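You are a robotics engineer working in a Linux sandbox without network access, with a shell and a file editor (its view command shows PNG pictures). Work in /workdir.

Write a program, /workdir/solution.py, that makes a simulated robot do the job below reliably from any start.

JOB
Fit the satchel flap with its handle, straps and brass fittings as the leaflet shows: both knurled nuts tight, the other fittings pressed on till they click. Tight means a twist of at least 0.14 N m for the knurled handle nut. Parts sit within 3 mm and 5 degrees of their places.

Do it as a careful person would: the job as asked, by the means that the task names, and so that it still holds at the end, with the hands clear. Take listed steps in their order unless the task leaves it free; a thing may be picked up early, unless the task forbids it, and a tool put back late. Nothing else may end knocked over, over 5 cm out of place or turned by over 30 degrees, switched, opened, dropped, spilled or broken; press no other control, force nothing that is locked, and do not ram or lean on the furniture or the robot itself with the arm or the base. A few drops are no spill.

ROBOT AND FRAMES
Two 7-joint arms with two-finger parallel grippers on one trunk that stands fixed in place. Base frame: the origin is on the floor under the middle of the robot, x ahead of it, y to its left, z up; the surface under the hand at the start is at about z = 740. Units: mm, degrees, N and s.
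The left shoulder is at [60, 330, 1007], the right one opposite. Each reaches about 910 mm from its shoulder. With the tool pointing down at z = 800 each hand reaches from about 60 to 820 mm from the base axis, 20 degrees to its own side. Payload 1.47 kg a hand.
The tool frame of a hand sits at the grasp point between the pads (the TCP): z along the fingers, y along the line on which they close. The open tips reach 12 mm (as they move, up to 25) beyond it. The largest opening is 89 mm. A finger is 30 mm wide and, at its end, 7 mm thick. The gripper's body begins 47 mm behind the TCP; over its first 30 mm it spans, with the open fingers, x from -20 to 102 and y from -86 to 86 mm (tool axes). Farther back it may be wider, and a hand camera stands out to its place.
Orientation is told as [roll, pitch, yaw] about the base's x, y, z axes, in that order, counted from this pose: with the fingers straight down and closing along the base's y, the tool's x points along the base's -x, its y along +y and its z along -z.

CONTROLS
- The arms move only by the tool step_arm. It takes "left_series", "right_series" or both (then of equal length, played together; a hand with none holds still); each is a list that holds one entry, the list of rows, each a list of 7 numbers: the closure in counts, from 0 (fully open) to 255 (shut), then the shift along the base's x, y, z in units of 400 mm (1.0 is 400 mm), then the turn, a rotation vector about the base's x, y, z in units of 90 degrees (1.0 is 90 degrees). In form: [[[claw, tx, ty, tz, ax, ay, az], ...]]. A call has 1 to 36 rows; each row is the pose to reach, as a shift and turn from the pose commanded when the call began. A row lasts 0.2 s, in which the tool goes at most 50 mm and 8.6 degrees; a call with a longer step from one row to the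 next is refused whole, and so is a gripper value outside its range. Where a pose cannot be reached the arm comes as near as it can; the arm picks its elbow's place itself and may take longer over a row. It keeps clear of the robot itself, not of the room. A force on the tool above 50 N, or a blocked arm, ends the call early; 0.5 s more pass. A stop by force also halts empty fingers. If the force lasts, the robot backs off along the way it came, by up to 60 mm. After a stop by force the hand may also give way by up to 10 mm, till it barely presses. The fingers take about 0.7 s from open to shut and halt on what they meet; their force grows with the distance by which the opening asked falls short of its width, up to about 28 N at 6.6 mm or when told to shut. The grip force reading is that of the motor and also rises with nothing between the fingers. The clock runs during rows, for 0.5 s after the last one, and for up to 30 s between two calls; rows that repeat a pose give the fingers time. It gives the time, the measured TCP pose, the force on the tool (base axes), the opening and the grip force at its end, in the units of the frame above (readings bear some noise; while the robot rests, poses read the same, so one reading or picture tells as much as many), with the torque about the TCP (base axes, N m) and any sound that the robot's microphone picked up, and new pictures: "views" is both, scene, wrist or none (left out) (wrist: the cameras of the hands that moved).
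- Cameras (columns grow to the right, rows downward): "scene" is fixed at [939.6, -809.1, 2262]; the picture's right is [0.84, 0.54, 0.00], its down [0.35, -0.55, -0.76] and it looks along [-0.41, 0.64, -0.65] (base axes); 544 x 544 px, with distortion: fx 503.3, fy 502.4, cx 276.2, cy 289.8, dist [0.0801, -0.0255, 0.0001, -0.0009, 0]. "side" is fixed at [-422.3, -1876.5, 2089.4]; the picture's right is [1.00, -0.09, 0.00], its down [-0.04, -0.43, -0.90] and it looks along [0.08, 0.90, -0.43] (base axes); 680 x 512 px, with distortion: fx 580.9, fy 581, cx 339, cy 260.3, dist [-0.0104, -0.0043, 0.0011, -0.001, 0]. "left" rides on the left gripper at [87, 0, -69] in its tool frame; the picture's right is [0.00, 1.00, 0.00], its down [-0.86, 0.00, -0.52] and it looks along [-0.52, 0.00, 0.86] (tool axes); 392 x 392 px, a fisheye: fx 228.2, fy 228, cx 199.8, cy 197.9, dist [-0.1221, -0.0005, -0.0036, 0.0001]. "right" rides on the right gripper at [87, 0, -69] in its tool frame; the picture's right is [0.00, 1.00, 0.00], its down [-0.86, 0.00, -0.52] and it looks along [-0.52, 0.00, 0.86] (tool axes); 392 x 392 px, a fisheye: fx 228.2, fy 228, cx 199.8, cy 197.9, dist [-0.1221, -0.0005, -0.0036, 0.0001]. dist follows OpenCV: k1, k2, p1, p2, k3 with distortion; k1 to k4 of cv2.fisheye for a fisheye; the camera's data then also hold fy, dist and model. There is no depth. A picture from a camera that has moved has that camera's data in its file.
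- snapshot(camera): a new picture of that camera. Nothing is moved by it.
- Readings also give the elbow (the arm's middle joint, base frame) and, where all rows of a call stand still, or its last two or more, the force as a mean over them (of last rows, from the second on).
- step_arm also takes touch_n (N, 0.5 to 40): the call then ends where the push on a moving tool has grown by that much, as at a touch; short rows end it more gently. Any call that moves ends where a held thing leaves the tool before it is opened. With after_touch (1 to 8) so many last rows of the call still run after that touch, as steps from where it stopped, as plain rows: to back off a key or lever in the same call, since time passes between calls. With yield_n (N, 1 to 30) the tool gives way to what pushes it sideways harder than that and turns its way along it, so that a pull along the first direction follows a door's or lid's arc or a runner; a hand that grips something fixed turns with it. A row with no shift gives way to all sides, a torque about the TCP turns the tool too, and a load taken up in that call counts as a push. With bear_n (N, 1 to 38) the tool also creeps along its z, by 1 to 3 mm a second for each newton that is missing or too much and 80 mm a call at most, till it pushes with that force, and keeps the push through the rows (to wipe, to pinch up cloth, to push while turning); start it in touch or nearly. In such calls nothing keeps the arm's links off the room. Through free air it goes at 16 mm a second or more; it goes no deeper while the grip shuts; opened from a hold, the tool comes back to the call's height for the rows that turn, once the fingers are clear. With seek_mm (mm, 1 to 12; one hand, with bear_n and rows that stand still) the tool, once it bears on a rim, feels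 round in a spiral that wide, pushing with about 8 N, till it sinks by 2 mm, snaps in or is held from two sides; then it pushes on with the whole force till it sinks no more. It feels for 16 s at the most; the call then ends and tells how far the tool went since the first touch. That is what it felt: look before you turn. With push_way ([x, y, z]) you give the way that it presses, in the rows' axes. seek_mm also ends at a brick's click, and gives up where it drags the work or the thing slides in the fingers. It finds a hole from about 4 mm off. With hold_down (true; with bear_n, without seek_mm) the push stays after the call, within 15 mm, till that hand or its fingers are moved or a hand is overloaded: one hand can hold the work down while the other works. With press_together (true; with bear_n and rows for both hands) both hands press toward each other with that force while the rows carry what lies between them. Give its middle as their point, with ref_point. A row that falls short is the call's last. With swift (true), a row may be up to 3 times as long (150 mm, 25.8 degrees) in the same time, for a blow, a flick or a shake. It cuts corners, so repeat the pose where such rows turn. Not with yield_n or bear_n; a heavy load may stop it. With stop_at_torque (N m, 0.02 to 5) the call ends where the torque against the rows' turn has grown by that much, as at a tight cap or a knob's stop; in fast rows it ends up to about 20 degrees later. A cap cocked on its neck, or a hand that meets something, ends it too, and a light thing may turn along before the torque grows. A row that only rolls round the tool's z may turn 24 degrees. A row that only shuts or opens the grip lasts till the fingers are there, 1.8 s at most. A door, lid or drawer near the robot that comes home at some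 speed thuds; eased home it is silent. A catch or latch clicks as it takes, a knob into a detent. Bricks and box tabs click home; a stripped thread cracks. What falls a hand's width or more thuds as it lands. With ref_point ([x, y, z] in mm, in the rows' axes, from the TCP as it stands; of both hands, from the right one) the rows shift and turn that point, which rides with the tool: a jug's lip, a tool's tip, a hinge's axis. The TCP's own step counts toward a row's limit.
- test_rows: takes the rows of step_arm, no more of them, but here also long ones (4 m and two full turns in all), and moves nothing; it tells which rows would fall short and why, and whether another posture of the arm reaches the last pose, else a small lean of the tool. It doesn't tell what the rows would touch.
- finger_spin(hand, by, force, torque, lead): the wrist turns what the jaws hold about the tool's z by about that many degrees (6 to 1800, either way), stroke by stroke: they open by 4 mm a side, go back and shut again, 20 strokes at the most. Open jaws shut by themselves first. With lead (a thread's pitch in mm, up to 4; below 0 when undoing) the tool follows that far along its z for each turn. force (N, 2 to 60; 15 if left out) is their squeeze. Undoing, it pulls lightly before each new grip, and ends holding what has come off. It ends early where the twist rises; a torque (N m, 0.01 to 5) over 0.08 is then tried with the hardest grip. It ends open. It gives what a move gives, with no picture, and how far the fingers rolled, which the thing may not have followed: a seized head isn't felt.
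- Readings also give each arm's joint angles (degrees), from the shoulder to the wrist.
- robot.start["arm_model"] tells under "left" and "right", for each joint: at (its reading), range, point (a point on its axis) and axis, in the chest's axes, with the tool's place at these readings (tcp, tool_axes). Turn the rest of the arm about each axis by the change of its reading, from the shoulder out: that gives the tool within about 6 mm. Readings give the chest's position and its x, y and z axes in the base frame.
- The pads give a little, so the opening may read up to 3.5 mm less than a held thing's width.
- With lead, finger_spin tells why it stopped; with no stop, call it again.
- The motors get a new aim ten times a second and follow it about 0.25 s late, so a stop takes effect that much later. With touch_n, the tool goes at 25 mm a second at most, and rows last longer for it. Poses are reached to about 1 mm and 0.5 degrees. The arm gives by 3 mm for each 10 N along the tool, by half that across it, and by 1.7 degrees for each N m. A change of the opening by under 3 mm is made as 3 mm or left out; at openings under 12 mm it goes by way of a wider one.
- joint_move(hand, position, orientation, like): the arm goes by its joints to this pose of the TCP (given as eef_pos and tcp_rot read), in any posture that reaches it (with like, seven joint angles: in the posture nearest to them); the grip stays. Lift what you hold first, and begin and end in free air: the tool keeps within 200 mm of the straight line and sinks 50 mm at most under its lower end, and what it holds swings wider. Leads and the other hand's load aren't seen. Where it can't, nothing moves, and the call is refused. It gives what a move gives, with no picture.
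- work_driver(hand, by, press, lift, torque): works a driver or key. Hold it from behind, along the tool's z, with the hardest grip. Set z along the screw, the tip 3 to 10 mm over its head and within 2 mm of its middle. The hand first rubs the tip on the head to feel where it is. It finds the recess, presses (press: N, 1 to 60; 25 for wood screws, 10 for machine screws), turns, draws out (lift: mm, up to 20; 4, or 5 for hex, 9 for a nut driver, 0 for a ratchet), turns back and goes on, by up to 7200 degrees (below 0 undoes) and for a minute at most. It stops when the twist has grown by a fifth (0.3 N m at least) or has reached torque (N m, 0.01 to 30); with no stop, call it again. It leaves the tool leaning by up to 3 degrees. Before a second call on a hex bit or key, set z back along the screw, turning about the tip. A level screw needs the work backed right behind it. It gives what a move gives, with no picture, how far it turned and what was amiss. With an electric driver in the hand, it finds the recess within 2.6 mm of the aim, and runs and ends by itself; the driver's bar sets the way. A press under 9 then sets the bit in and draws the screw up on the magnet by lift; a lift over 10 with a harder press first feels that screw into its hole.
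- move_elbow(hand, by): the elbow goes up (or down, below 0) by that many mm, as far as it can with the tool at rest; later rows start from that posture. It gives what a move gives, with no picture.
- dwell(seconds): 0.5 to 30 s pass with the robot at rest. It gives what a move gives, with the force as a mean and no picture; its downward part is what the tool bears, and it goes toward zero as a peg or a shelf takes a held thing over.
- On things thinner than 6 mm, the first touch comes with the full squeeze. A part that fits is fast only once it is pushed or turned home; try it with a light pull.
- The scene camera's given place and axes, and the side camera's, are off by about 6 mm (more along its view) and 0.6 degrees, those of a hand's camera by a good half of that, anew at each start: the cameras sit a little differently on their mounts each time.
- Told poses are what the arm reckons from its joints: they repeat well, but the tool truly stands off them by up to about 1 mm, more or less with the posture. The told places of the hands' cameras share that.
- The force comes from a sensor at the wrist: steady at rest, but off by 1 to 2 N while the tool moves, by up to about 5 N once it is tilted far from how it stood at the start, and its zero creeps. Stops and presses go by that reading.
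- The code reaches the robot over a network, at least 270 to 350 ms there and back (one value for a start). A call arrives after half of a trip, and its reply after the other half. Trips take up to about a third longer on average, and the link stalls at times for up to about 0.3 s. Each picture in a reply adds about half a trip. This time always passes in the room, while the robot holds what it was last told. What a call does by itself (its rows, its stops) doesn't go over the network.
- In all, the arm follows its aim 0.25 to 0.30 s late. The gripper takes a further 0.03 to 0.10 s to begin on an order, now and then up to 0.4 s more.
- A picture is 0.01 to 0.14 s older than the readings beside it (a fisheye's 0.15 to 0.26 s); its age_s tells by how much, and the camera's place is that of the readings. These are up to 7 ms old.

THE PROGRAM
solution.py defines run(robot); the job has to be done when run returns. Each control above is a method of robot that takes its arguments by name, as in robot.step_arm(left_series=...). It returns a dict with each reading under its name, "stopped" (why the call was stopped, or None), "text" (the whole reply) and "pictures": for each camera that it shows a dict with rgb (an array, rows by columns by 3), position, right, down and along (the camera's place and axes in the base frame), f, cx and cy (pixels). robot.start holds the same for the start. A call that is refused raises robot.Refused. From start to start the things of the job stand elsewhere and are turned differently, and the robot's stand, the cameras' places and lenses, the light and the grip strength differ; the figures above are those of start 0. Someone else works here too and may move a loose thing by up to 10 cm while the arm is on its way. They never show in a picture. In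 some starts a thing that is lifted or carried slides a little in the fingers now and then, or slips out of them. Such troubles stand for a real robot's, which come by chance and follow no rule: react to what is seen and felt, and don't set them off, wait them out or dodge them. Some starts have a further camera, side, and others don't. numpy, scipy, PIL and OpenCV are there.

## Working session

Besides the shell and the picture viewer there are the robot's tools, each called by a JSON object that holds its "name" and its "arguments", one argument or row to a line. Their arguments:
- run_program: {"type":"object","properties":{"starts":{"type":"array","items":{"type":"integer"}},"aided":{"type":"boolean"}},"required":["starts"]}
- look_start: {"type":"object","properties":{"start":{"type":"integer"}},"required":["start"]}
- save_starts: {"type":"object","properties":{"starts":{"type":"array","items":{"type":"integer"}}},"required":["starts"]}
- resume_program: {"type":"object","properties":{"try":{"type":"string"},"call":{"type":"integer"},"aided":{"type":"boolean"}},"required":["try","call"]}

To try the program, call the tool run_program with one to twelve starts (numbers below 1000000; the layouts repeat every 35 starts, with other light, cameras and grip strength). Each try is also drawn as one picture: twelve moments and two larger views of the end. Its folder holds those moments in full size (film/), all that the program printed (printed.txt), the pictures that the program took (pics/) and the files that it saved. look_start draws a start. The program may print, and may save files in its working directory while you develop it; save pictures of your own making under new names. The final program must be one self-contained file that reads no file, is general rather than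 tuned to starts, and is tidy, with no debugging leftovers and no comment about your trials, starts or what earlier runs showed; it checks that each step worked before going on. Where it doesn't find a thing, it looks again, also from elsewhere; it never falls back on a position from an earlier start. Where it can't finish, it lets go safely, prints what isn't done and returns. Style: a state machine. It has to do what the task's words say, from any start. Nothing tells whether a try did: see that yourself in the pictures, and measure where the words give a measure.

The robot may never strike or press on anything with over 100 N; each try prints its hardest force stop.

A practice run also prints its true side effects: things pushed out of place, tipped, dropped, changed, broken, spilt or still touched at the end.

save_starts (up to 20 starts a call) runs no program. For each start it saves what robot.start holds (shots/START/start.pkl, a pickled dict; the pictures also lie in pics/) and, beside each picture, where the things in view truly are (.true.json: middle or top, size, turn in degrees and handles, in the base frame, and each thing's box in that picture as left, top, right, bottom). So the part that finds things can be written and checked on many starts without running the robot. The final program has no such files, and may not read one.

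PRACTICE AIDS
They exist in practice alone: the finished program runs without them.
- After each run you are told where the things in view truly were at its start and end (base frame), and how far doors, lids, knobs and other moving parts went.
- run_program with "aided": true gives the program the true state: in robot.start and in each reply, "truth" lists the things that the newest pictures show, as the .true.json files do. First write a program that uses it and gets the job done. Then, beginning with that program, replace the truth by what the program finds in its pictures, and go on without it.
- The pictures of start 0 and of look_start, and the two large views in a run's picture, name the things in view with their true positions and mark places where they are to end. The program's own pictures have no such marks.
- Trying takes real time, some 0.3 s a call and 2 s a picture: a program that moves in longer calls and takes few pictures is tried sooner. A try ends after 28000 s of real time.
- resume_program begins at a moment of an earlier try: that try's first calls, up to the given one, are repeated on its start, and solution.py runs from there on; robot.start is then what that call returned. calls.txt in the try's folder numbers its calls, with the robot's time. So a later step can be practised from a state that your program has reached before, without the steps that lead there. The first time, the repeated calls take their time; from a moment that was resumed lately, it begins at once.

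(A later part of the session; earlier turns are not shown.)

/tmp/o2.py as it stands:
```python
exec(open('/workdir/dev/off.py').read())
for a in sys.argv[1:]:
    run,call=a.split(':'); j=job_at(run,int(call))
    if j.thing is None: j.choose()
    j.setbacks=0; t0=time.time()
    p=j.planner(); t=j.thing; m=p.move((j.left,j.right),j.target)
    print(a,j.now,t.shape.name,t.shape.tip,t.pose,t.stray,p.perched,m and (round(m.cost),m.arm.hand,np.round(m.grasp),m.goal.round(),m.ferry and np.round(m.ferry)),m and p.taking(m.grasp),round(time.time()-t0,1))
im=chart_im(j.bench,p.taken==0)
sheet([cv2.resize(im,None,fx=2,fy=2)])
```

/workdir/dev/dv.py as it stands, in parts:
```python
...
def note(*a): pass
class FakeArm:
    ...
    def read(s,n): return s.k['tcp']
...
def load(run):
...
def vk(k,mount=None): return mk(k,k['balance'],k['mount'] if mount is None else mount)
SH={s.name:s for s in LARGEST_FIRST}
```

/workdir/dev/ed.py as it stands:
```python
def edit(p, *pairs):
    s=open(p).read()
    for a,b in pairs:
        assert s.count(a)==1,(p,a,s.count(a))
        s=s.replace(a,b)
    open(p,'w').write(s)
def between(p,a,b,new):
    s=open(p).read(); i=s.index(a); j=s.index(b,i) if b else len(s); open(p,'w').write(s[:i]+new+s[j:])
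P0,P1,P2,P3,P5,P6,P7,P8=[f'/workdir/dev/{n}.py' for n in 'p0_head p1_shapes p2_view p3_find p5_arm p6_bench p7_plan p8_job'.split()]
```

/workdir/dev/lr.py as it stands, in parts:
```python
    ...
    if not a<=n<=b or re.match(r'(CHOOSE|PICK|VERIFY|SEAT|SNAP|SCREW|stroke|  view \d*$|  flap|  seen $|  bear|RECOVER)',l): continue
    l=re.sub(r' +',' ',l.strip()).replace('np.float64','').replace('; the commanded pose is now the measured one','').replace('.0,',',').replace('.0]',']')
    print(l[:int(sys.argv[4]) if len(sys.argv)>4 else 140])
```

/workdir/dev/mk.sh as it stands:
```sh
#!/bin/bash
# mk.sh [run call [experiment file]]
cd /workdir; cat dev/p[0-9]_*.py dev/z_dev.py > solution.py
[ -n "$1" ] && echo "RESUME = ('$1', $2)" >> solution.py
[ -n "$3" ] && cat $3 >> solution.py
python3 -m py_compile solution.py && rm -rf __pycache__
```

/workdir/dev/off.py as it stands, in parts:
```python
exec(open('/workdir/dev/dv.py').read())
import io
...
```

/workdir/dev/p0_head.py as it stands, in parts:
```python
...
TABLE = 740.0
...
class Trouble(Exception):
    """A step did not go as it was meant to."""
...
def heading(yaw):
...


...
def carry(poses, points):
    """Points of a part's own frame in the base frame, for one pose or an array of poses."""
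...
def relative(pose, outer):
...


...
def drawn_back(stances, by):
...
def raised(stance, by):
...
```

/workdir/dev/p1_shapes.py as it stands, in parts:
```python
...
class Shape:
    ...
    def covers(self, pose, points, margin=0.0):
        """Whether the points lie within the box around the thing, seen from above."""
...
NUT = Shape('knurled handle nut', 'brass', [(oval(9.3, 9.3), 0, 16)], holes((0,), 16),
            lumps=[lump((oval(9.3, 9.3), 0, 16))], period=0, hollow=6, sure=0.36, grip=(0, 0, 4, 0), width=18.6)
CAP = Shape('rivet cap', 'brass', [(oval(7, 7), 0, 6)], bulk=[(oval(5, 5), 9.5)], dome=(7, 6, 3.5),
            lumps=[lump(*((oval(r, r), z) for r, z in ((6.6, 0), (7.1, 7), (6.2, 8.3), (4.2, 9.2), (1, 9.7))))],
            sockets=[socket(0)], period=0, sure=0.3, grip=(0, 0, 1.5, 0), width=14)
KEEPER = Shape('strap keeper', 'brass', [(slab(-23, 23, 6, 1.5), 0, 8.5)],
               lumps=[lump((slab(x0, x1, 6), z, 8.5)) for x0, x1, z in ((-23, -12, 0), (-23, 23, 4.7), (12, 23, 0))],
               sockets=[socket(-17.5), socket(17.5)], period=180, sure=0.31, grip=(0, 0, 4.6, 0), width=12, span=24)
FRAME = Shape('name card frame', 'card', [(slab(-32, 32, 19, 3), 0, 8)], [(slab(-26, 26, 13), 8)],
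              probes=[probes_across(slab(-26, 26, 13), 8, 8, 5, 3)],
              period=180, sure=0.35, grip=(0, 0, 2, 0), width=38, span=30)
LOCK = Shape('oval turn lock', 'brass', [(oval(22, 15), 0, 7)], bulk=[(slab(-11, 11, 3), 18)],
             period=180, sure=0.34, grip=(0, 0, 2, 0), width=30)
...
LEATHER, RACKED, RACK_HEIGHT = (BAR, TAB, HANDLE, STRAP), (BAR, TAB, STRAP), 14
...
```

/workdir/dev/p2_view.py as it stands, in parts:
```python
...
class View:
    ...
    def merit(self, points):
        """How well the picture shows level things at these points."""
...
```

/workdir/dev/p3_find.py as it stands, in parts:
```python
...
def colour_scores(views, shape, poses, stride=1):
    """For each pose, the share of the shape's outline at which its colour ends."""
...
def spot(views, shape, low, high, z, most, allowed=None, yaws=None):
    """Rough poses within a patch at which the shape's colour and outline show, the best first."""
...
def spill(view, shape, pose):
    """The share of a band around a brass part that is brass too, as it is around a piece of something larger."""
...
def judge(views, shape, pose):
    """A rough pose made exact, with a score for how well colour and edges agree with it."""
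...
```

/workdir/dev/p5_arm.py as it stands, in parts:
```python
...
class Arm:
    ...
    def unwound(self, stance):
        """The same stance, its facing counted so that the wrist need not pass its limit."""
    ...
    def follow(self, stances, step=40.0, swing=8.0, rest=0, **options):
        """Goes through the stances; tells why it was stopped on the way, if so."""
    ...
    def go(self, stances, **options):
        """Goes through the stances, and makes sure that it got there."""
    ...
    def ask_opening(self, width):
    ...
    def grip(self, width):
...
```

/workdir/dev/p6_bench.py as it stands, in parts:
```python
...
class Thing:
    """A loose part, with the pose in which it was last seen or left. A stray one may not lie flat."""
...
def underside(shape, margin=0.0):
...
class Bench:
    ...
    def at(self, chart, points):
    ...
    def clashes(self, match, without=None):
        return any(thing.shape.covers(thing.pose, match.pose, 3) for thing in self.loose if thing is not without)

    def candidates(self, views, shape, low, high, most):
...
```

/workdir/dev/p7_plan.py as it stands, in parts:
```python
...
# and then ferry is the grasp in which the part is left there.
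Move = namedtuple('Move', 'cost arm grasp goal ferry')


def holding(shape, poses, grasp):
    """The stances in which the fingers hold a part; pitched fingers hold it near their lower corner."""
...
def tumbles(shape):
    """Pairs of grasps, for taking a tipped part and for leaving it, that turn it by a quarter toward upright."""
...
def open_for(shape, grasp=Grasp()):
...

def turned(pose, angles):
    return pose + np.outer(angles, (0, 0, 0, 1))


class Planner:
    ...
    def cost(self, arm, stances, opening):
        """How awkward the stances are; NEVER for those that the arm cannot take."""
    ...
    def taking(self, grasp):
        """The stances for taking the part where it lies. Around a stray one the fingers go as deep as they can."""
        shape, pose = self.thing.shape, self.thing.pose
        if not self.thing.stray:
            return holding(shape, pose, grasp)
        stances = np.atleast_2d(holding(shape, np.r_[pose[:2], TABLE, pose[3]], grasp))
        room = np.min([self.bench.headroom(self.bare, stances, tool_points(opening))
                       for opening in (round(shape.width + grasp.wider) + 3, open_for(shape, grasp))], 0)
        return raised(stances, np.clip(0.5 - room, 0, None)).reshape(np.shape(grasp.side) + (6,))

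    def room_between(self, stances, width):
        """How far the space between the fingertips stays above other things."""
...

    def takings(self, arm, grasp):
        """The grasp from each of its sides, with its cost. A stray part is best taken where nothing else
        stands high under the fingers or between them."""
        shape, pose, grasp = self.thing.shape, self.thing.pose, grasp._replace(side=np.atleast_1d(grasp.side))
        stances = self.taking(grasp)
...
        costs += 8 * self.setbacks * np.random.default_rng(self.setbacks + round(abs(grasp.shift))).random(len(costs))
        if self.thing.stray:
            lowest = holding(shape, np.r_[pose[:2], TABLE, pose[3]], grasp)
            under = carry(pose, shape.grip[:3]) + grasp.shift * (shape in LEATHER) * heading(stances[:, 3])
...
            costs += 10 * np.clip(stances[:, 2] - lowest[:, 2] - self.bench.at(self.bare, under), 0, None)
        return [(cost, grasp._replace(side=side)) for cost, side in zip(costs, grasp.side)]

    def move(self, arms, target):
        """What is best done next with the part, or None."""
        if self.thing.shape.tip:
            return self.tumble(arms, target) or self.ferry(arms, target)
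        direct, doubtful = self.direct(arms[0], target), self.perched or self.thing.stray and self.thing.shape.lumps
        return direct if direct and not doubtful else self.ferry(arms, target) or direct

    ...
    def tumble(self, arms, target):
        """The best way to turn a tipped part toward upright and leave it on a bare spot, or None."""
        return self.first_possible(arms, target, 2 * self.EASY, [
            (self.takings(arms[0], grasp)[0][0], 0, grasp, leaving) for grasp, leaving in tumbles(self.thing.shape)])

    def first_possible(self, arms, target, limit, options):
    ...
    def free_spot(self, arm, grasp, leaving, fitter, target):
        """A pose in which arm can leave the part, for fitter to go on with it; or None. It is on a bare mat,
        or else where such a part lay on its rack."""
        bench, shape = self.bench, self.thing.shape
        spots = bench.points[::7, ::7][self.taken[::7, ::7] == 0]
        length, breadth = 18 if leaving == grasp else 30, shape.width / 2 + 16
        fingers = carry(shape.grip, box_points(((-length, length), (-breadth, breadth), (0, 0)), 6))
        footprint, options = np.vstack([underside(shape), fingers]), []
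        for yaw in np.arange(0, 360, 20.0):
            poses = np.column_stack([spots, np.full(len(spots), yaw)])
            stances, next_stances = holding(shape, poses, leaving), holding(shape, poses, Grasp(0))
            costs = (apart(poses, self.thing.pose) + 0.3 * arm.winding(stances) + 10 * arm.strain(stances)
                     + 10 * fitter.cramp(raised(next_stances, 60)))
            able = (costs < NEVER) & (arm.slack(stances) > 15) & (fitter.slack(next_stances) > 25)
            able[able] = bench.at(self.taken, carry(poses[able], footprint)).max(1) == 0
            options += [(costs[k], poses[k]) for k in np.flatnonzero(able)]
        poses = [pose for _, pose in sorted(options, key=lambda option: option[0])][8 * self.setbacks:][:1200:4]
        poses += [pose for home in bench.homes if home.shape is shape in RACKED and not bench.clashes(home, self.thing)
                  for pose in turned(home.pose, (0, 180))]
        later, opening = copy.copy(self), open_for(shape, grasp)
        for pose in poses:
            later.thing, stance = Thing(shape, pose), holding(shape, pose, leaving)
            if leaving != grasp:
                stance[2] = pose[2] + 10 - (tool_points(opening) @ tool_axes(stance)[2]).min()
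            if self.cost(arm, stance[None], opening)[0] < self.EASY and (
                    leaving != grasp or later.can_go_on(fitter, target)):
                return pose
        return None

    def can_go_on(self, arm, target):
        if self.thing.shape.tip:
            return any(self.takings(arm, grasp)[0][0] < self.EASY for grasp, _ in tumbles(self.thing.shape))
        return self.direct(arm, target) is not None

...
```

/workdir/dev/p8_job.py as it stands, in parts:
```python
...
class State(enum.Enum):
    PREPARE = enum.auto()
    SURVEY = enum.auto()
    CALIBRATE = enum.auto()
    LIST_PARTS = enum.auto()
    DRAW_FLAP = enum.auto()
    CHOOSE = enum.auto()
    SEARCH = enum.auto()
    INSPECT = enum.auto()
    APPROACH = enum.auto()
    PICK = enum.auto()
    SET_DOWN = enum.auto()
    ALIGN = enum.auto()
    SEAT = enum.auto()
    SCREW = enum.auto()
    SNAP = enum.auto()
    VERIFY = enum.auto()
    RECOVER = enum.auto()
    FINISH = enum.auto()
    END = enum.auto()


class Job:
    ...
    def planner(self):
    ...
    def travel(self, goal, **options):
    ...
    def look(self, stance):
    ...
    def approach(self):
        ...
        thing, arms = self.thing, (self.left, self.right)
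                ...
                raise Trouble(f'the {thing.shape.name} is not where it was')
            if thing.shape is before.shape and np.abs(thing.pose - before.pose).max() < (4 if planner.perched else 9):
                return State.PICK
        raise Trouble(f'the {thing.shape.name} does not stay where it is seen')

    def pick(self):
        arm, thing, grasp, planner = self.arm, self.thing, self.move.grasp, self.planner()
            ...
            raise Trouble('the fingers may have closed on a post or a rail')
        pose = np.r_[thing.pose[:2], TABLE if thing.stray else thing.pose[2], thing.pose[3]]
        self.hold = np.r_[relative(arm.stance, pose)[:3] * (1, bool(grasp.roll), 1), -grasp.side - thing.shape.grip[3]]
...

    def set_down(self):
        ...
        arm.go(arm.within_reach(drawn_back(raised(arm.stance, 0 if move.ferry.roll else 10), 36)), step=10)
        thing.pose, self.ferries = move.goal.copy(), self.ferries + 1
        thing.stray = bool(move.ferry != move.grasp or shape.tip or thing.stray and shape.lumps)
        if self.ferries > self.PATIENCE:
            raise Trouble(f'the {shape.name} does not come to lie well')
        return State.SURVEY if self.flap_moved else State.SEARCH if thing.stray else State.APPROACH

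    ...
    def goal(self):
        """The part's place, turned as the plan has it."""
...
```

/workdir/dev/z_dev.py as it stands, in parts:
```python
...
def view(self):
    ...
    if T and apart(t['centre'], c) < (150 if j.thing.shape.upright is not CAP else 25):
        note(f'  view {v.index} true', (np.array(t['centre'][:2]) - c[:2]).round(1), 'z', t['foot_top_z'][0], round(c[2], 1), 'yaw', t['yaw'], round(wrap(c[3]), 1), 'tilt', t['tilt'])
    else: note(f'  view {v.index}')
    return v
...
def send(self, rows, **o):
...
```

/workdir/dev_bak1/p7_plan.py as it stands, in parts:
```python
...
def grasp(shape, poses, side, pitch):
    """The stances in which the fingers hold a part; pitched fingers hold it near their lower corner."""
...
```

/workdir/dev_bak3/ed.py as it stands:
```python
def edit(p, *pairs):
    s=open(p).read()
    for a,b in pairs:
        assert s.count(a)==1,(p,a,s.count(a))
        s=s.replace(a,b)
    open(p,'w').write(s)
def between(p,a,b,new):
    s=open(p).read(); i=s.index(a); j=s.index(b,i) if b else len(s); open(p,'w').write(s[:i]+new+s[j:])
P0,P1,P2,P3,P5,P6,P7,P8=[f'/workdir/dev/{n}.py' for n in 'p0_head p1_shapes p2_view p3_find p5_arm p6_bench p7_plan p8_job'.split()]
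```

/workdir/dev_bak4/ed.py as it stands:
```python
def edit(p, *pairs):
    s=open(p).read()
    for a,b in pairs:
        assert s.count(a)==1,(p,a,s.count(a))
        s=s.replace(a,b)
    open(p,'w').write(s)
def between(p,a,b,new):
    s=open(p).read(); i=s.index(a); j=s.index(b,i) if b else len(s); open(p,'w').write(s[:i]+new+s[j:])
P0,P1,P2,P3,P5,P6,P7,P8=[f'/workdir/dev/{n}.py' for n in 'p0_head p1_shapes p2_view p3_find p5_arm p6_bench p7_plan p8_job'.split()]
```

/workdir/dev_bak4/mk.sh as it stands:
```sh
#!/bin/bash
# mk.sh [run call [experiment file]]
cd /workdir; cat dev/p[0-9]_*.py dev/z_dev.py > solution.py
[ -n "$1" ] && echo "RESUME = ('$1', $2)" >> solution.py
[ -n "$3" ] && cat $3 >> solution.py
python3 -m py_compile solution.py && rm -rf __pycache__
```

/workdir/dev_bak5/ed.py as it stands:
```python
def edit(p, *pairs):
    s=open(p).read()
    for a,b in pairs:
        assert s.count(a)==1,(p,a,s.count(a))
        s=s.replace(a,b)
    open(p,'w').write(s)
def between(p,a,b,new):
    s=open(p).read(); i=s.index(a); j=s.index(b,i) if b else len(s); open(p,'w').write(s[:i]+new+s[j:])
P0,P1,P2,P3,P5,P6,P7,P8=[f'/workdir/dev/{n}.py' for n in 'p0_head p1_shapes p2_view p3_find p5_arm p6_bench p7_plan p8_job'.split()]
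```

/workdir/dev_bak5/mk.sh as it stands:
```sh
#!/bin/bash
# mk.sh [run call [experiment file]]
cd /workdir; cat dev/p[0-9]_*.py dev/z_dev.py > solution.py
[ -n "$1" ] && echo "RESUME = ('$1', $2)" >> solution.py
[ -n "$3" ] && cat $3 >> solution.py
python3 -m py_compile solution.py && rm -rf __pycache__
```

View /tmp/b.png

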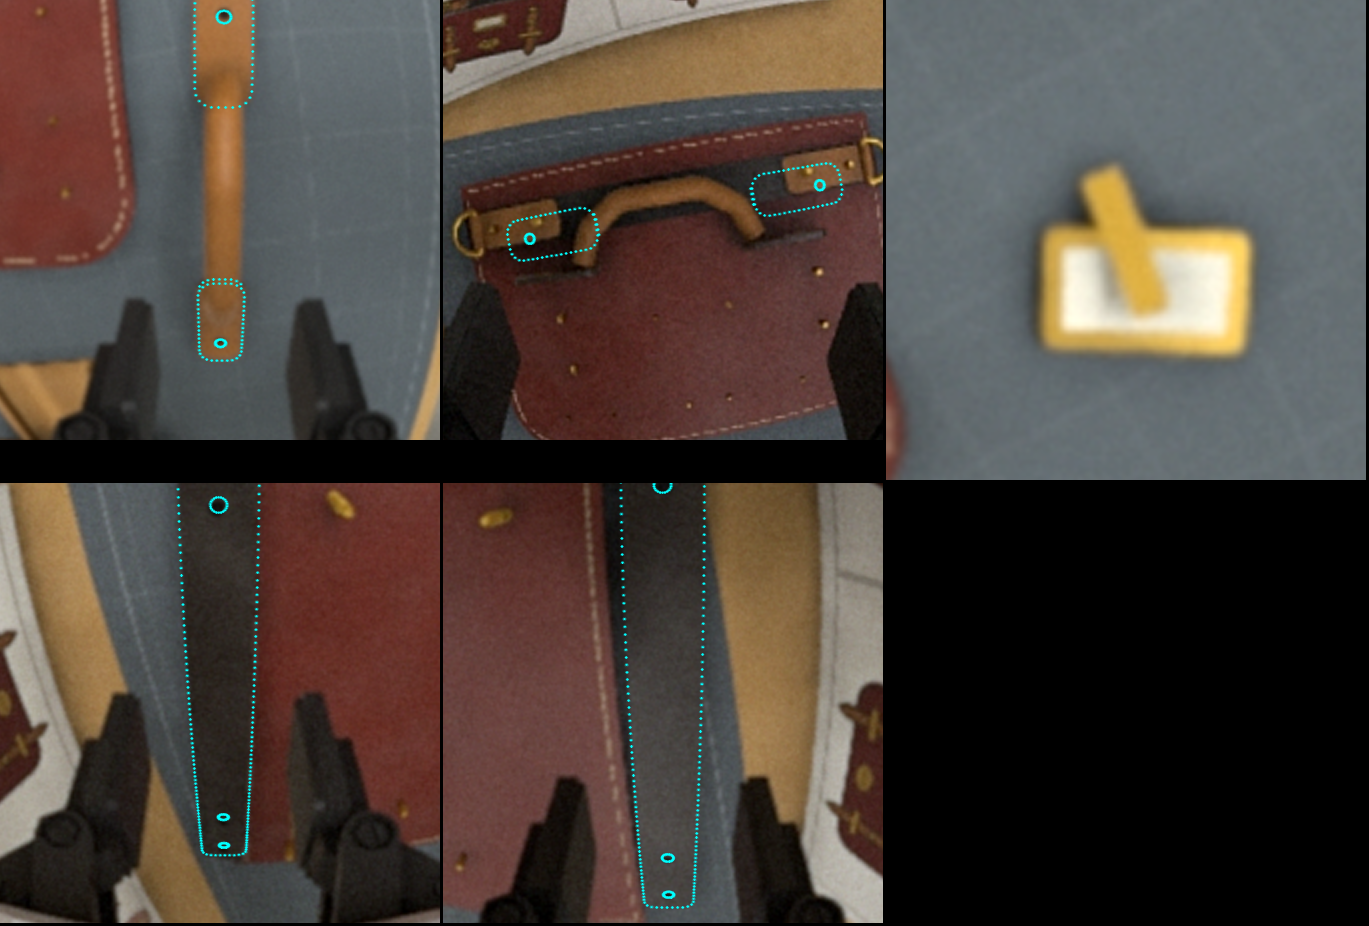

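View /tmp/a.png

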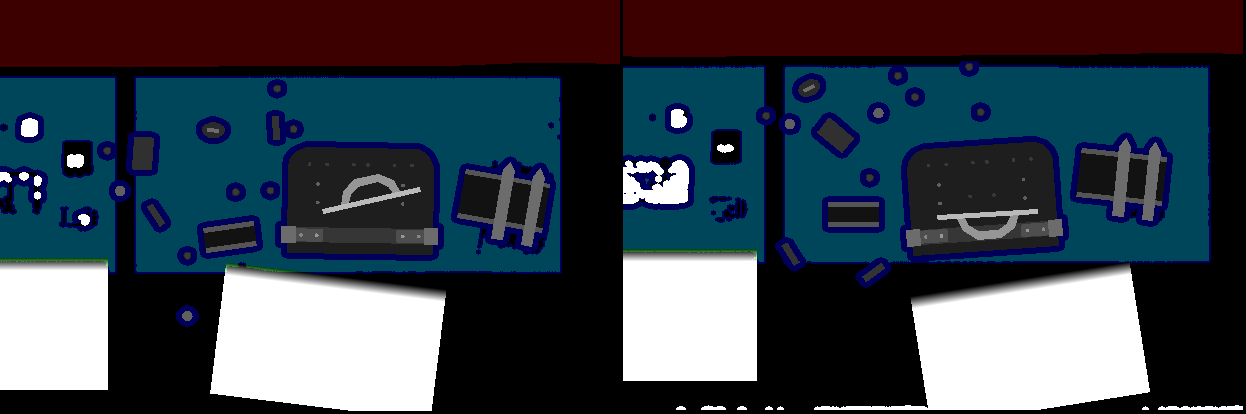

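```bash
cd /workdir && cat > /tmp/k1.py <<'E'
exec(open('/workdir/dev/dv.py').read())
K=load('039_start19')
for i in (122,123,124):
    v=vk(K[i]); T=[t for t in K[i]['truth'] if t['name']=='strap keeper' and t['centre'][1]<100][0]; pose=np.r_[T['centre'][:2],745,T['yaw']]
    print(i,judge([v],KEEPER,pose),spill(v,KEEPER,pose),colour_scores([v],KEEPER,pose[None]))
    for z in (740,747): print('  ',z,[(round(s,2),relative(pose,p).round().tolist()) for s,p in [judge([v],KEEPER,p) for p in spot([v],KEEPER,pose-60,pose+60,z,5)]])
# false matches on plain frames and locks
for run in ('039_start0','039_start6','039_start16','039_start17'):
    K=load(run)
    for i,k in enumerate(K):
        if k['state']!='search': continue
        v=vk(k); out=[]
        for t in k['truth']:
            if t['name'] in('name card frame','oval turn lock') and t['foot_top_z'][0]<742 and v.merit(np.array(t['centre'],float))>1.5e-3:
                pose=np.r_[t['centre'][:2],747,t['yaw']]; sh=SH[t['name']]
                out.append((t['name'][-5:],[round(max([judge([v],s,p)[0] for p in spot([v],s,pose-40,pose+40,747,5) if sh.covers(pose,p,3)],default=0),2) for s in (KEEPER,CAP,NUT)]))
        if out: print(run,i,str(out).replace('np.float64',''))
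E
python3 /tmp/k1.py | sed 's/np.float64//g'
cat > dev/x_drag.py <<'E'

def experiment(j):
    arm=j.arm; j.now='x'; t=j.thing; st=holding(t.shape,t.pose,j.move.grasp._replace(shift=0)); note(t.pose,st,arm.stance)
    arm.ask_opening(6); j.look(drawn_back(st,60))
    arm.follow([raised(st,20),raised(st,1)],step=3,touch_n=3); note('down',arm.stance-arm.unwound(st),arm.read('ft_force'),arm.opening)
    rows=np.linspace(0,1,7)[1:,None]*np.r_[14*heading(t.pose[3]+90),0,0,0]
    arm.send(rows,bear_n=4,push_way=[0,0,-1]); note('drag',arm.stance-arm.unwound(st),arm.read('ft_force'),arm.opening,arm.reply['text'][:300])
    arm.go(raised(arm.stance,20),step=8); arm.ask_opening(40); j.look(drawn_back(st,60))
E
grep -A4 'view 26 ' runs/039_start12/log.txt | cut -c1-150
```

```text
122 ((0.4034916057786844), array([518.44,  51.87, 745.  ,  -8.54])) 0.0864020491068342 [0.7]
   740 [((0.41), [1.0, 1.0, -5.0, 180.0]), ((0.16), [-7.0, -14.0, -5.0, 68.0]), ((0.18), [9.0, 14.0, -5.0, 125.0]), ((0.16), [-25.0, 15.0, -5.0, 64.0]), ((0.15), [-28.0, -23.0, -5.0, 161.0])]
   747 [((0.4), [2.0, 1.0, 2.0, 180.0]), ((0.15), [-6.0, -13.0, 2.0, 67.0]), ((0.17), [9.0, 14.0, 2.0, 126.0]), ((0.15), [-3.0, 23.0, 2.0, 155.0]), ((0.16), [-24.0, 13.0, 2.0, 64.0])]
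123 ((0.4254542166966905), array([517.57,  51.56, 745.  , -11.71])) 0.03353055177536686 [0.72]
   740 [((0.44), [1.0, 3.0, -5.0, 176.0]), ((0.16), [-6.0, -8.0, -5.0, 47.0]), ((0.13), [10.0, 16.0, -5.0, 115.0])]
   747 [((0.42), [0.0, -0.0, 2.0, 177.0]), ((0.17), [-6.0, -10.0, 2.0, 46.0]), ((0.16), [3.0, 9.0, 2.0, 134.0])]
124 ((0.38476446353592875), array([518.47,  50.87, 745.  ,  -4.97])) 0.12188259901198666 [0.67]
   740 [((0.38), [-0.0, -2.0, -5.0, 3.0]), ((0.26), [8.0, 12.0, -5.0, 123.0]), ((0.11), [-5.0, -16.0, -5.0, 59.0]), ((0.19), [-25.0, 14.0, -5.0, 62.0]), ((0.08), [7.0, 26.0, -5.0, 75.0])]
   747 [((0.38), [2.0, 1.0, 2.0, 183.0]), ((0.26), [9.0, 15.0, 2.0, 124.0]), ((0.14), [-1.0, -11.0, 2.0, 56.0]), ((0.15), [-13.0, 28.0, 2.0, -2.0]), ((0.19), [-22.0, 16.0, 2.0, 61.0])]
  view 26 true [0.1 0.3] z 740.0 740.0 yaw -100.0 -100.1 tilt 0
  seen [(0, [667.0, 181.0, 740.0, -100.0], np.float64(0.35)), (0, [667.0, 181.0, 740.0, 80.0], np.float64(0.34))]
  move 66 left 180.0 0.0 0.0 0.0 0.0 ferry0 tip0 [651. 502. 740. 280.] [ 666.9  181.1  740.  -100.2] J [ 25.  39. -15.]
PICK call 101 t 292 real 644 handle bar
  grip 0.0 [-0.   0.3 -0.3 -0.1  0.   0.1]
```

```bash
cd /workdir && cat > /tmp/k1.py <<'E'
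exec(open('/workdir/dev/dv.py').read())
import collections
R=collections.defaultdict(list)
for run in ('039_start0','039_start6','039_start16','039_start17'):
    K=load(run); P={}
    for k in K[:16]:
        for t in k['truth'] or []:
            if t['name'] in('name card frame','oval turn lock','strap keeper','knurled handle nut'): P[t['name']]=np.r_[t['centre'][:2],740,t['yaw']]
    for i,k in enumerate(K):
        if k['state'] not in('search','approach') or k['place']>15 or k['hand']!='left' or i%2: continue
        v=vk(k)
        for n,pose in P.items():
            if v.merit(pose[:3])>1.5e-3 and (n[0]!='k' or k['place']<4):
                sh=SH[n]; R[n].append([max([judge([v],s,p)[0] for p in spot([v],s,pose-40,pose+40,740,5) if sh.covers(pose,p,3)],default=0) for s in (KEEPER,CAP,NUT,LOCK,FRAME)])
for n,a in R.items(): print(n,len(a),'\n',np.percentile(a,[50,90,100],0))
E
timeout 500 python3 /tmp/k1.py; dev/mk.sh 039_start12 101 dev/x_drag.py
```

```text
oval turn lock 23 
 [[0.17 0.16 0.16 0.65 0.  ]
 [0.24 0.18 0.2  0.68 0.  ]
 [0.37 0.21 0.28 0.75 0.  ]]
strap keeper 22 
 [[0.61 0.4  0.2  0.16 0.  ]
 [0.72 0.44 0.26 0.27 0.  ]
 [0.72 0.46 0.3  0.35 0.  ]]
knurled handle nut 1 
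 [[0.3  0.29 0.66 0.19 0.  ]
 [0.3  0.29 0.66 0.19 0.  ]
 [0.3  0.29 0.66 0.19 0.  ]]
name card frame 2 
 [[0.28 0.28 0.21 0.23 0.59]
 [0.3  0.28 0.22 0.26 0.59]
 [0.3  0.29 0.22 0.27 0.59]]
```

{"name": "resume_program", "arguments": {
  "try": "039_start12",
  "call": 101,
  "aided": true
}}

```text
start 12: the program ran to its end; ended at 308 s after 8 calls; force stops 0; side effects: none; picture: runs/040_start12/film.png
truly, at the start (base frame, mm): satchel flap middle [545.0, 197.0, 753.0], turned -99.0 degrees; handle bar middle [438.0, 435.0, 756.0], turned 15.0 degrees; pointed strap middle [424.0, 493.0, 756.0], turned -75.0 degrees; pointed strap middle [408.0, 551.0, 756.0], turned -75.0 degrees; ring tab middle [614.0, -20.0, 758.0], turned 0.0 degrees; ring tab middle [614.0, -80.0, 758.0], turned 0.0 degrees; rolled handle middle [355.0, 164.0, 765.0], turned 112.0 degrees; knurled handle nut middle [370.0, -82.0, 748.0], turned -47.0 degrees; strap keeper middle [410.0, -220.0, 744.0], turned -11.0 degrees; knurled handle nut middle [479.0, -149.0, 748.0], turned 27.0 degrees; strap keeper middle [489.0, -211.0, 744.0], turned -134.0 degrees; rivet cap middle [461.0, -78.0, 745.0], turned 46.0 degrees; rivet cap middle [369.0, -28.0, 745.0], turned -158.0 degrees; rivet cap middle [521.0, -65.0, 745.0], turned -104.0 degrees; rivet cap middle [507.0, -18.0, 745.0], turned -134.0 degrees; rivet cap middle [432.0, -9.0, 745.0], turned 50.0 degrees
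truly, at the end (base frame, mm): satchel flap middle [545.0, 197.0, 753.0], turned -99.0 degrees; handle bar middle [677.0, 180.0, 742.0], turned -101.0 degrees; pointed strap middle [424.0, 493.0, 756.0], turned -75.0 degrees; pointed strap middle [408.0, 551.0, 756.0], turned -75.0 degrees; ring tab middle [614.0, -20.0, 758.0], turned 0.0 degrees; ring tab middle [614.0, -80.0, 758.0], turned 0.0 degrees; rolled handle middle [355.0, 164.0, 765.0], turned 112.0 degrees; knurled handle nut middle [370.0, -82.0, 748.0], turned -47.0 degrees; strap keeper middle [410.0, -220.0, 744.0], turned -11.0 degrees; knurled handle nut middle [479.0, -149.0, 748.0], turned 27.0 degrees; strap keeper middle [489.0, -211.0, 744.0], turned -134.0 degrees; rivet cap middle [369.0, -28.0, 745.0], turned -158.0 degrees; rivet cap middle [683.0, -71.0, 745.0], turned -116.0 degrees; oval turn lock middle [324.0, -223.0, 749.0], turned 32.0 degrees; name card frame middle [646.0, -160.0, 744.0], turned 61.0 degrees; satchel leaflet middle [833.0, 271.0, 873.0], turned -95.0 degrees
```

```bash
cd /workdir && cat runs/040*/log.txt | cut -c1-400
```

```text
[ 666.90325572  181.13604088  740.         -100.21446409] [666.90325572 181.13604088 764.96666667  79.78553591   0.           0.        ] [667.5 181.8 829.1  79.7   0.    0.1]
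  view 0 true [0.1 0.9] z 740.0 740.0 yaw -100.0 -100.2 tilt 0
down [ 0.39674428  0.46395912  3.63333333 -0.08553591  0.          0.1       ] [-0.4 -0.1  0.6] 5.1
drag [14.09674428 -3.03604088  3.63333333 -0.08553591  0.          0.1       ] [-1.8 -0.2  5. ] 4.8 time: 302.1
left_eef_pos: [681.0, 178.1, 768.6]
left_tcp_rot: [-0.1, 0.0, -100.3]
left_ft_force: [-1.8, -0.2, 5.0]
left_wrist_torque: [0.05, -0.08, 0.02]
left_gripper_width: 4.8
left_gripper_force: 0.1
left_joint angles: [23.8, 47.4, -13.6, 82.2, 12.7, 51.9, 86.3]
left_elbow: [294.0, 240.0, 1168.1]

  view 1 true [10.1 -1.1] z 740.0 740.0 yaw -101.0 -100.2 tilt 0
```

```bash
cd /workdir && cat > /tmp/e1.py <<'E'
exec(open('/workdir/dev/ed.py').read())
edit(P6,('''        return any(thing.shape.covers(thing.pose, match.pose, 3) for thing in self.loose if thing is not without)
''','''        """Whether a match lies within another part. A clear one may have fallen onto the frame or the lock."""
        bearers = (FRAME, LOCK) if match.score > match.shape.sure + 0.06 else ()
        return any(thing.shape.covers(thing.pose, match.pose, 3)
                   for thing in self.loose if thing is not without and thing.shape not in bearers)
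'''))
between(P7,'''    def takings(self, arm, grasp):''','''    def move(self, arms''','''    def shortfall(self, grasp, stances):
        """By how much other things keep the fingertips above a stray part's underside."""
        shape, pose = self.thing.shape, self.thing.pose
        under = carry(pose, shape.grip[:3]) + grasp.shift * (shape in LEATHER) * heading(stances[..., 3])
        lowest = holding(shape, on_table(pose), grasp)[..., 2] + self.bench.at(self.bare, under)
        return np.clip(stances[..., 2] - lowest, 0, None)

    def takings(self, arm, grasp):
        """The grasp from each of its sides, with its cost. A stray part is best taken where nothing else
        stands high under the fingers or between them."""
        shape, grasp = self.thing.shape, grasp._replace(side=np.atleast_1d(grasp.side))
        stances = self.taking(grasp)
        costs = self.cost(arm, stances, open_for(shape, grasp)) + 5 * abs(grasp.shift) / shape.span
        costs += 8 * self.setbacks * np.random.default_rng(self.setbacks + round(abs(grasp.shift))).random(len(costs))
        if self.thing.stray:
            costs += 3 * np.clip(-self.room_between(stances, shape.width + grasp.wider), 0, None)
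            costs += 10 * self.shortfall(grasp, stances)
        return [(cost, grasp._replace(side=side)) for cost, side in zip(costs, grasp.side)]

    def supposing(self, pose, stray):
        """A planner for the part as it would be at another pose."""
        later = copy.copy(self)
        later.thing = Thing(self.thing.shape, pose)
        later.thing.stray = stray
        return later

    def way_out(self, arm, grasp):
        """For a strip that lies too close to something for a finger to get beside it: the stances between which
        fingertips on its middle drag it clear. Otherwise None."""
        bench, shape, pose = self.bench, self.thing.shape, self.thing.pose
        if shape not in RACKED or not self.thing.stray or self.shortfall(grasp, self.taking(grasp)) < 3:
            return None
        floor = bench.at(self.bare, carry(pose, underside(shape))).min()
        start = raised(holding(shape, on_table(pose), grasp._replace(shift=0)), floor + 3.5)
        for length, way in itertools.product((18, 30, 50, 75), range(0, 360, 45)):
            shifts = np.outer(np.linspace(0, length, 7), np.r_[heading(pose[3] + way), 0, 0, 0])
            overlaps = np.clip(bench.at(self.tight, carry(pose + shifts[:, :4], underside(shape))) - floor, 0, None).sum(1)
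            later = self.supposing(pose + (1 - 5 / length) * shifts[-1, :4], True)
            if (np.diff(overlaps).max() <= 0 and later.shortfall(grasp, later.taking(grasp)) < 1
                    and self.cost(arm, start + shifts, TIPS_APART).max() < 2 * self.EASY):
                return start + shifts
        return None

''')
edit(P7,("holding(shape, np.r_[pose[:2], TABLE, pose[3]], grasp))\n        room","holding(shape, on_table(pose), grasp))\n        room"),
('''def turned(pose, angles):''','''def on_table(pose):
    return np.r_[pose[:2], TABLE, pose[3]]


def turned(pose, angles):'''),
('''Move = namedtuple('Move', 'cost arm grasp goal ferry')
''','''Move = namedtuple('Move', 'cost arm grasp goal ferry')
TIPS_APART = 6      # the opening at which both fingertips rest on a strip
'''),
('''        later, opening = copy.copy(self), open_for(shape, grasp)
        for pose in poses:
            later.thing, stance = Thing(shape, pose), holding(shape, pose, leaving)
''','''        opening = open_for(shape, grasp)
        for pose in poses:
            stance = holding(shape, pose, leaving)
'''),
("leaving != grasp or later.can_go_on(fitter, target)):","leaving != grasp or self.supposing(pose, bool(shape.tip)).can_go_on(fitter, target)):"),
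('''            return any(self.takings(arm, grasp)[0][0] < self.EASY for grasp, _ in tumbles(self.thing.shape))''',
'''            return any(self.cost(arm, self.taking(grasp)[None], open_for(self.thing.shape))[0] < self.EASY
                       for grasp, _ in tumbles(self.thing.shape))'''),
('''        return self.first_possible(arms, target, 2 * self.EASY, [''','''        return self.first_possible(arms, target, 2 * self.EASY + 8 * self.setbacks, ['''))
edit(P8,("    PICK = enum.auto()\n","    DRAG = enum.auto()\n    PICK = enum.auto()\n"),
('''(4 if planner.perched else 9):
                return State.PICK
''','''(4 if planner.perched else 9):
                return State.PICK if planner.way_out(self.arm, self.move.grasp) is None else State.DRAG
'''),
('''    def pick(self):''','''    def drag(self):
        """Drags a strip clear of what hems it in, with the fingertips on it."""
        arm, way = self.arm, self.planner().way_out(self.arm, self.move.grasp)
        arm.grip(TIPS_APART)
        self.travel(raised(way[0], 15))
        arm.follow(raised(way[0], -3), step=3, touch_n=3)
        arm.send(np.linspace(0, way[-1] - way[0], 16)[1:], bear_n=4, push_way=[0, 0, -1])
        arm.go(raised(arm.stance, 20), step=8)
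        self.thing.pose[:2] += (way[-1] - way[0])[:2]
        self.count_ferry()
        return State.SEARCH

    def count_ferry(self):
        self.ferries += 1
        if self.ferries > self.PATIENCE:
            raise Trouble(f'the {self.thing.shape.name} does not come to lie well')

    def pick(self):'''),
("pose = np.r_[thing.pose[:2], TABLE if thing.stray else thing.pose[2], thing.pose[3]]","pose = on_table(thing.pose) if thing.stray else thing.pose"),
('''        thing.pose, self.ferries = move.goal.copy(), self.ferries + 1
''','''        thing.pose = move.goal.copy()
'''),
('''        if self.ferries > self.PATIENCE:
            raise Trouble(f'the {shape.name} does not come to lie well')
''','''        self.count_ferry()
'''))
s=open('/tmp/o2.py').read().replace("round(time.time()-t0,1))","round(time.time()-t0,1),m and p.way_out(m.arm,m.grasp) is not None and p.way_out(m.arm,m.grasp)[[0,-1]])"); open('/tmp/o2.py','w').write(s)
E
python3 /tmp/e1.py; python3 /tmp/o2.py 039_start12:93 039_start12:101 036_start16:167 036_start14:91 039_start1:146 039_start14:199; grep -B4 'did not close on the ring' runs/039_start14/log.txt runs/039_start1/log.txt | grep -E 'move|PICK|grip' | cut -c1-170
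```

```text
039_start12:93 pick handle bar 0 [653.93 184.51 740.   -98.38] True True (49, 'left', array([0., 0., 0., 0., 0.]), array([553., 404., 740.,  20.]), array([0., 0., 0., 0., 0.])) [653.93 184.51 769.77 -98.38   0.     0.  ] 0.5 [[653.93 184.51 768.47 -98.38   0.     0.  ]
 [683.61 180.13 768.47 -98.38   0.     0.  ]]
039_start12:101 pick handle bar 0 [ 666.9   181.14  740.   -100.21] True True (49, 'left', array([0., 0., 0., 0., 0.]), array([553., 404., 740.,  20.]), array([0., 0., 0., 0., 0.])) [ 666.9   181.14  769.77 -100.21    0.      0.  ] 0.5 [[ 666.9   181.14  768.47 -100.21    0.      0.  ]
 [ 684.62  177.94  768.47 -100.21    0.      0.  ]]
036_start16:167 pick ring tab 0 [731.45 117.18 740.    -8.82] True True (62, 'left', array([  0.,   0., -21.,   0.,   0.]), array([648.,  26., 740.,   0.]), array([  0.,   0., -21.,   0.,   0.])) [697.85 122.4  770.03  -8.82   0.     0.  ] 0.3 False
036_start14:91 pick ring tab 0 [671.12  59.3  740.    17.57] True True (13, 'left', array([  0.,   0., -21.,   0.,   0.]), array([576.,  55., 740.,   0.]), array([  0.,   0., -21.,   0.,   0.])) [638.7   49.04 765.17  17.57   0.     0.  ] 0.3 False
039_start1:146 recover rolled handle 90 [ 624.5   311.57  747.   -257.6 ] True True (19, 'left', array([ 0., 10.,  0.,  0.,  0.]), array([485., 303., 740., 280.]), array([ 0., 10.,  0.,  0.,  0.])) [ 606.18  311.06  773.44 -257.6    10.      0.  ] 0.4 False
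039_start14:199 recover rolled handle 90 [718.34 252.78 747.   -87.02] True True (1, 'left', array([0., 0., 0., 0., 0.]), array([492., 335., 740.,  60.]), array([0., 0., 0., 0., 0.])) [736.32 253.71 774.4  -87.02   0.     0.  ] 0.5 False
runs/039_start14/log.txt-  move 55 left 0.0 0.0 9.0 0.0 0.0 ferry0 tip0 [576.  27. 740. 280.] [706.3 127.7 747.  -86.2] J [14. 49.  5.]
runs/039_start14/log.txt-PICK call 88 t 264 real 640 ring tab
runs/039_start14/log.txt-  grip 0.0 [ 0.3  0.2  0.3 -0.3  0.1  0.1]
runs/039_start14/log.txt-  move 59 left 0.0 0.0 9.0 0.0 0.0 ferry0 tip0 [534.  83. 740. 300.] [708.1 128.1 747.  -85.7] J [14. 50.  5.]
runs/039_start14/log.txt-PICK call 96 t 284 real 661 ring tab
runs/039_start14/log.txt-  grip 0.0 [-0.  -0.5  0.2 -0.3 -0.   0.2]
runs/039_start14/log.txt-  move 53 left 0.0 0.0 0.0 0.0 0.0 ferry0 tip0 [576.  13. 740. 300.] [670.3  80.1 740.   19. ] J [ 34.  45. -16.]
runs/039_start14/log.txt-PICK call 158 t 469 real 942 ring tab
runs/039_start14/log.txt-  grip 0.0 [ 0.1 -0.1 -0.1 -0.2  0.   0.1]
runs/039_start1/log.txt-  move 51 left 0.0 0.0 -21.0 0.0 0.0 ferry0 tip0 [583.  51. 740. 300.] [712.3 118.  740.   -7.2] J [ 27.  45. -12.]
runs/039_start1/log.txt-PICK call 69 t 211 real 561 ring tab
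runs/039_start1/log.txt-  grip 0.0 [-0.2 -0.1 -0.6 -0.  -0.1 -0.2]
```

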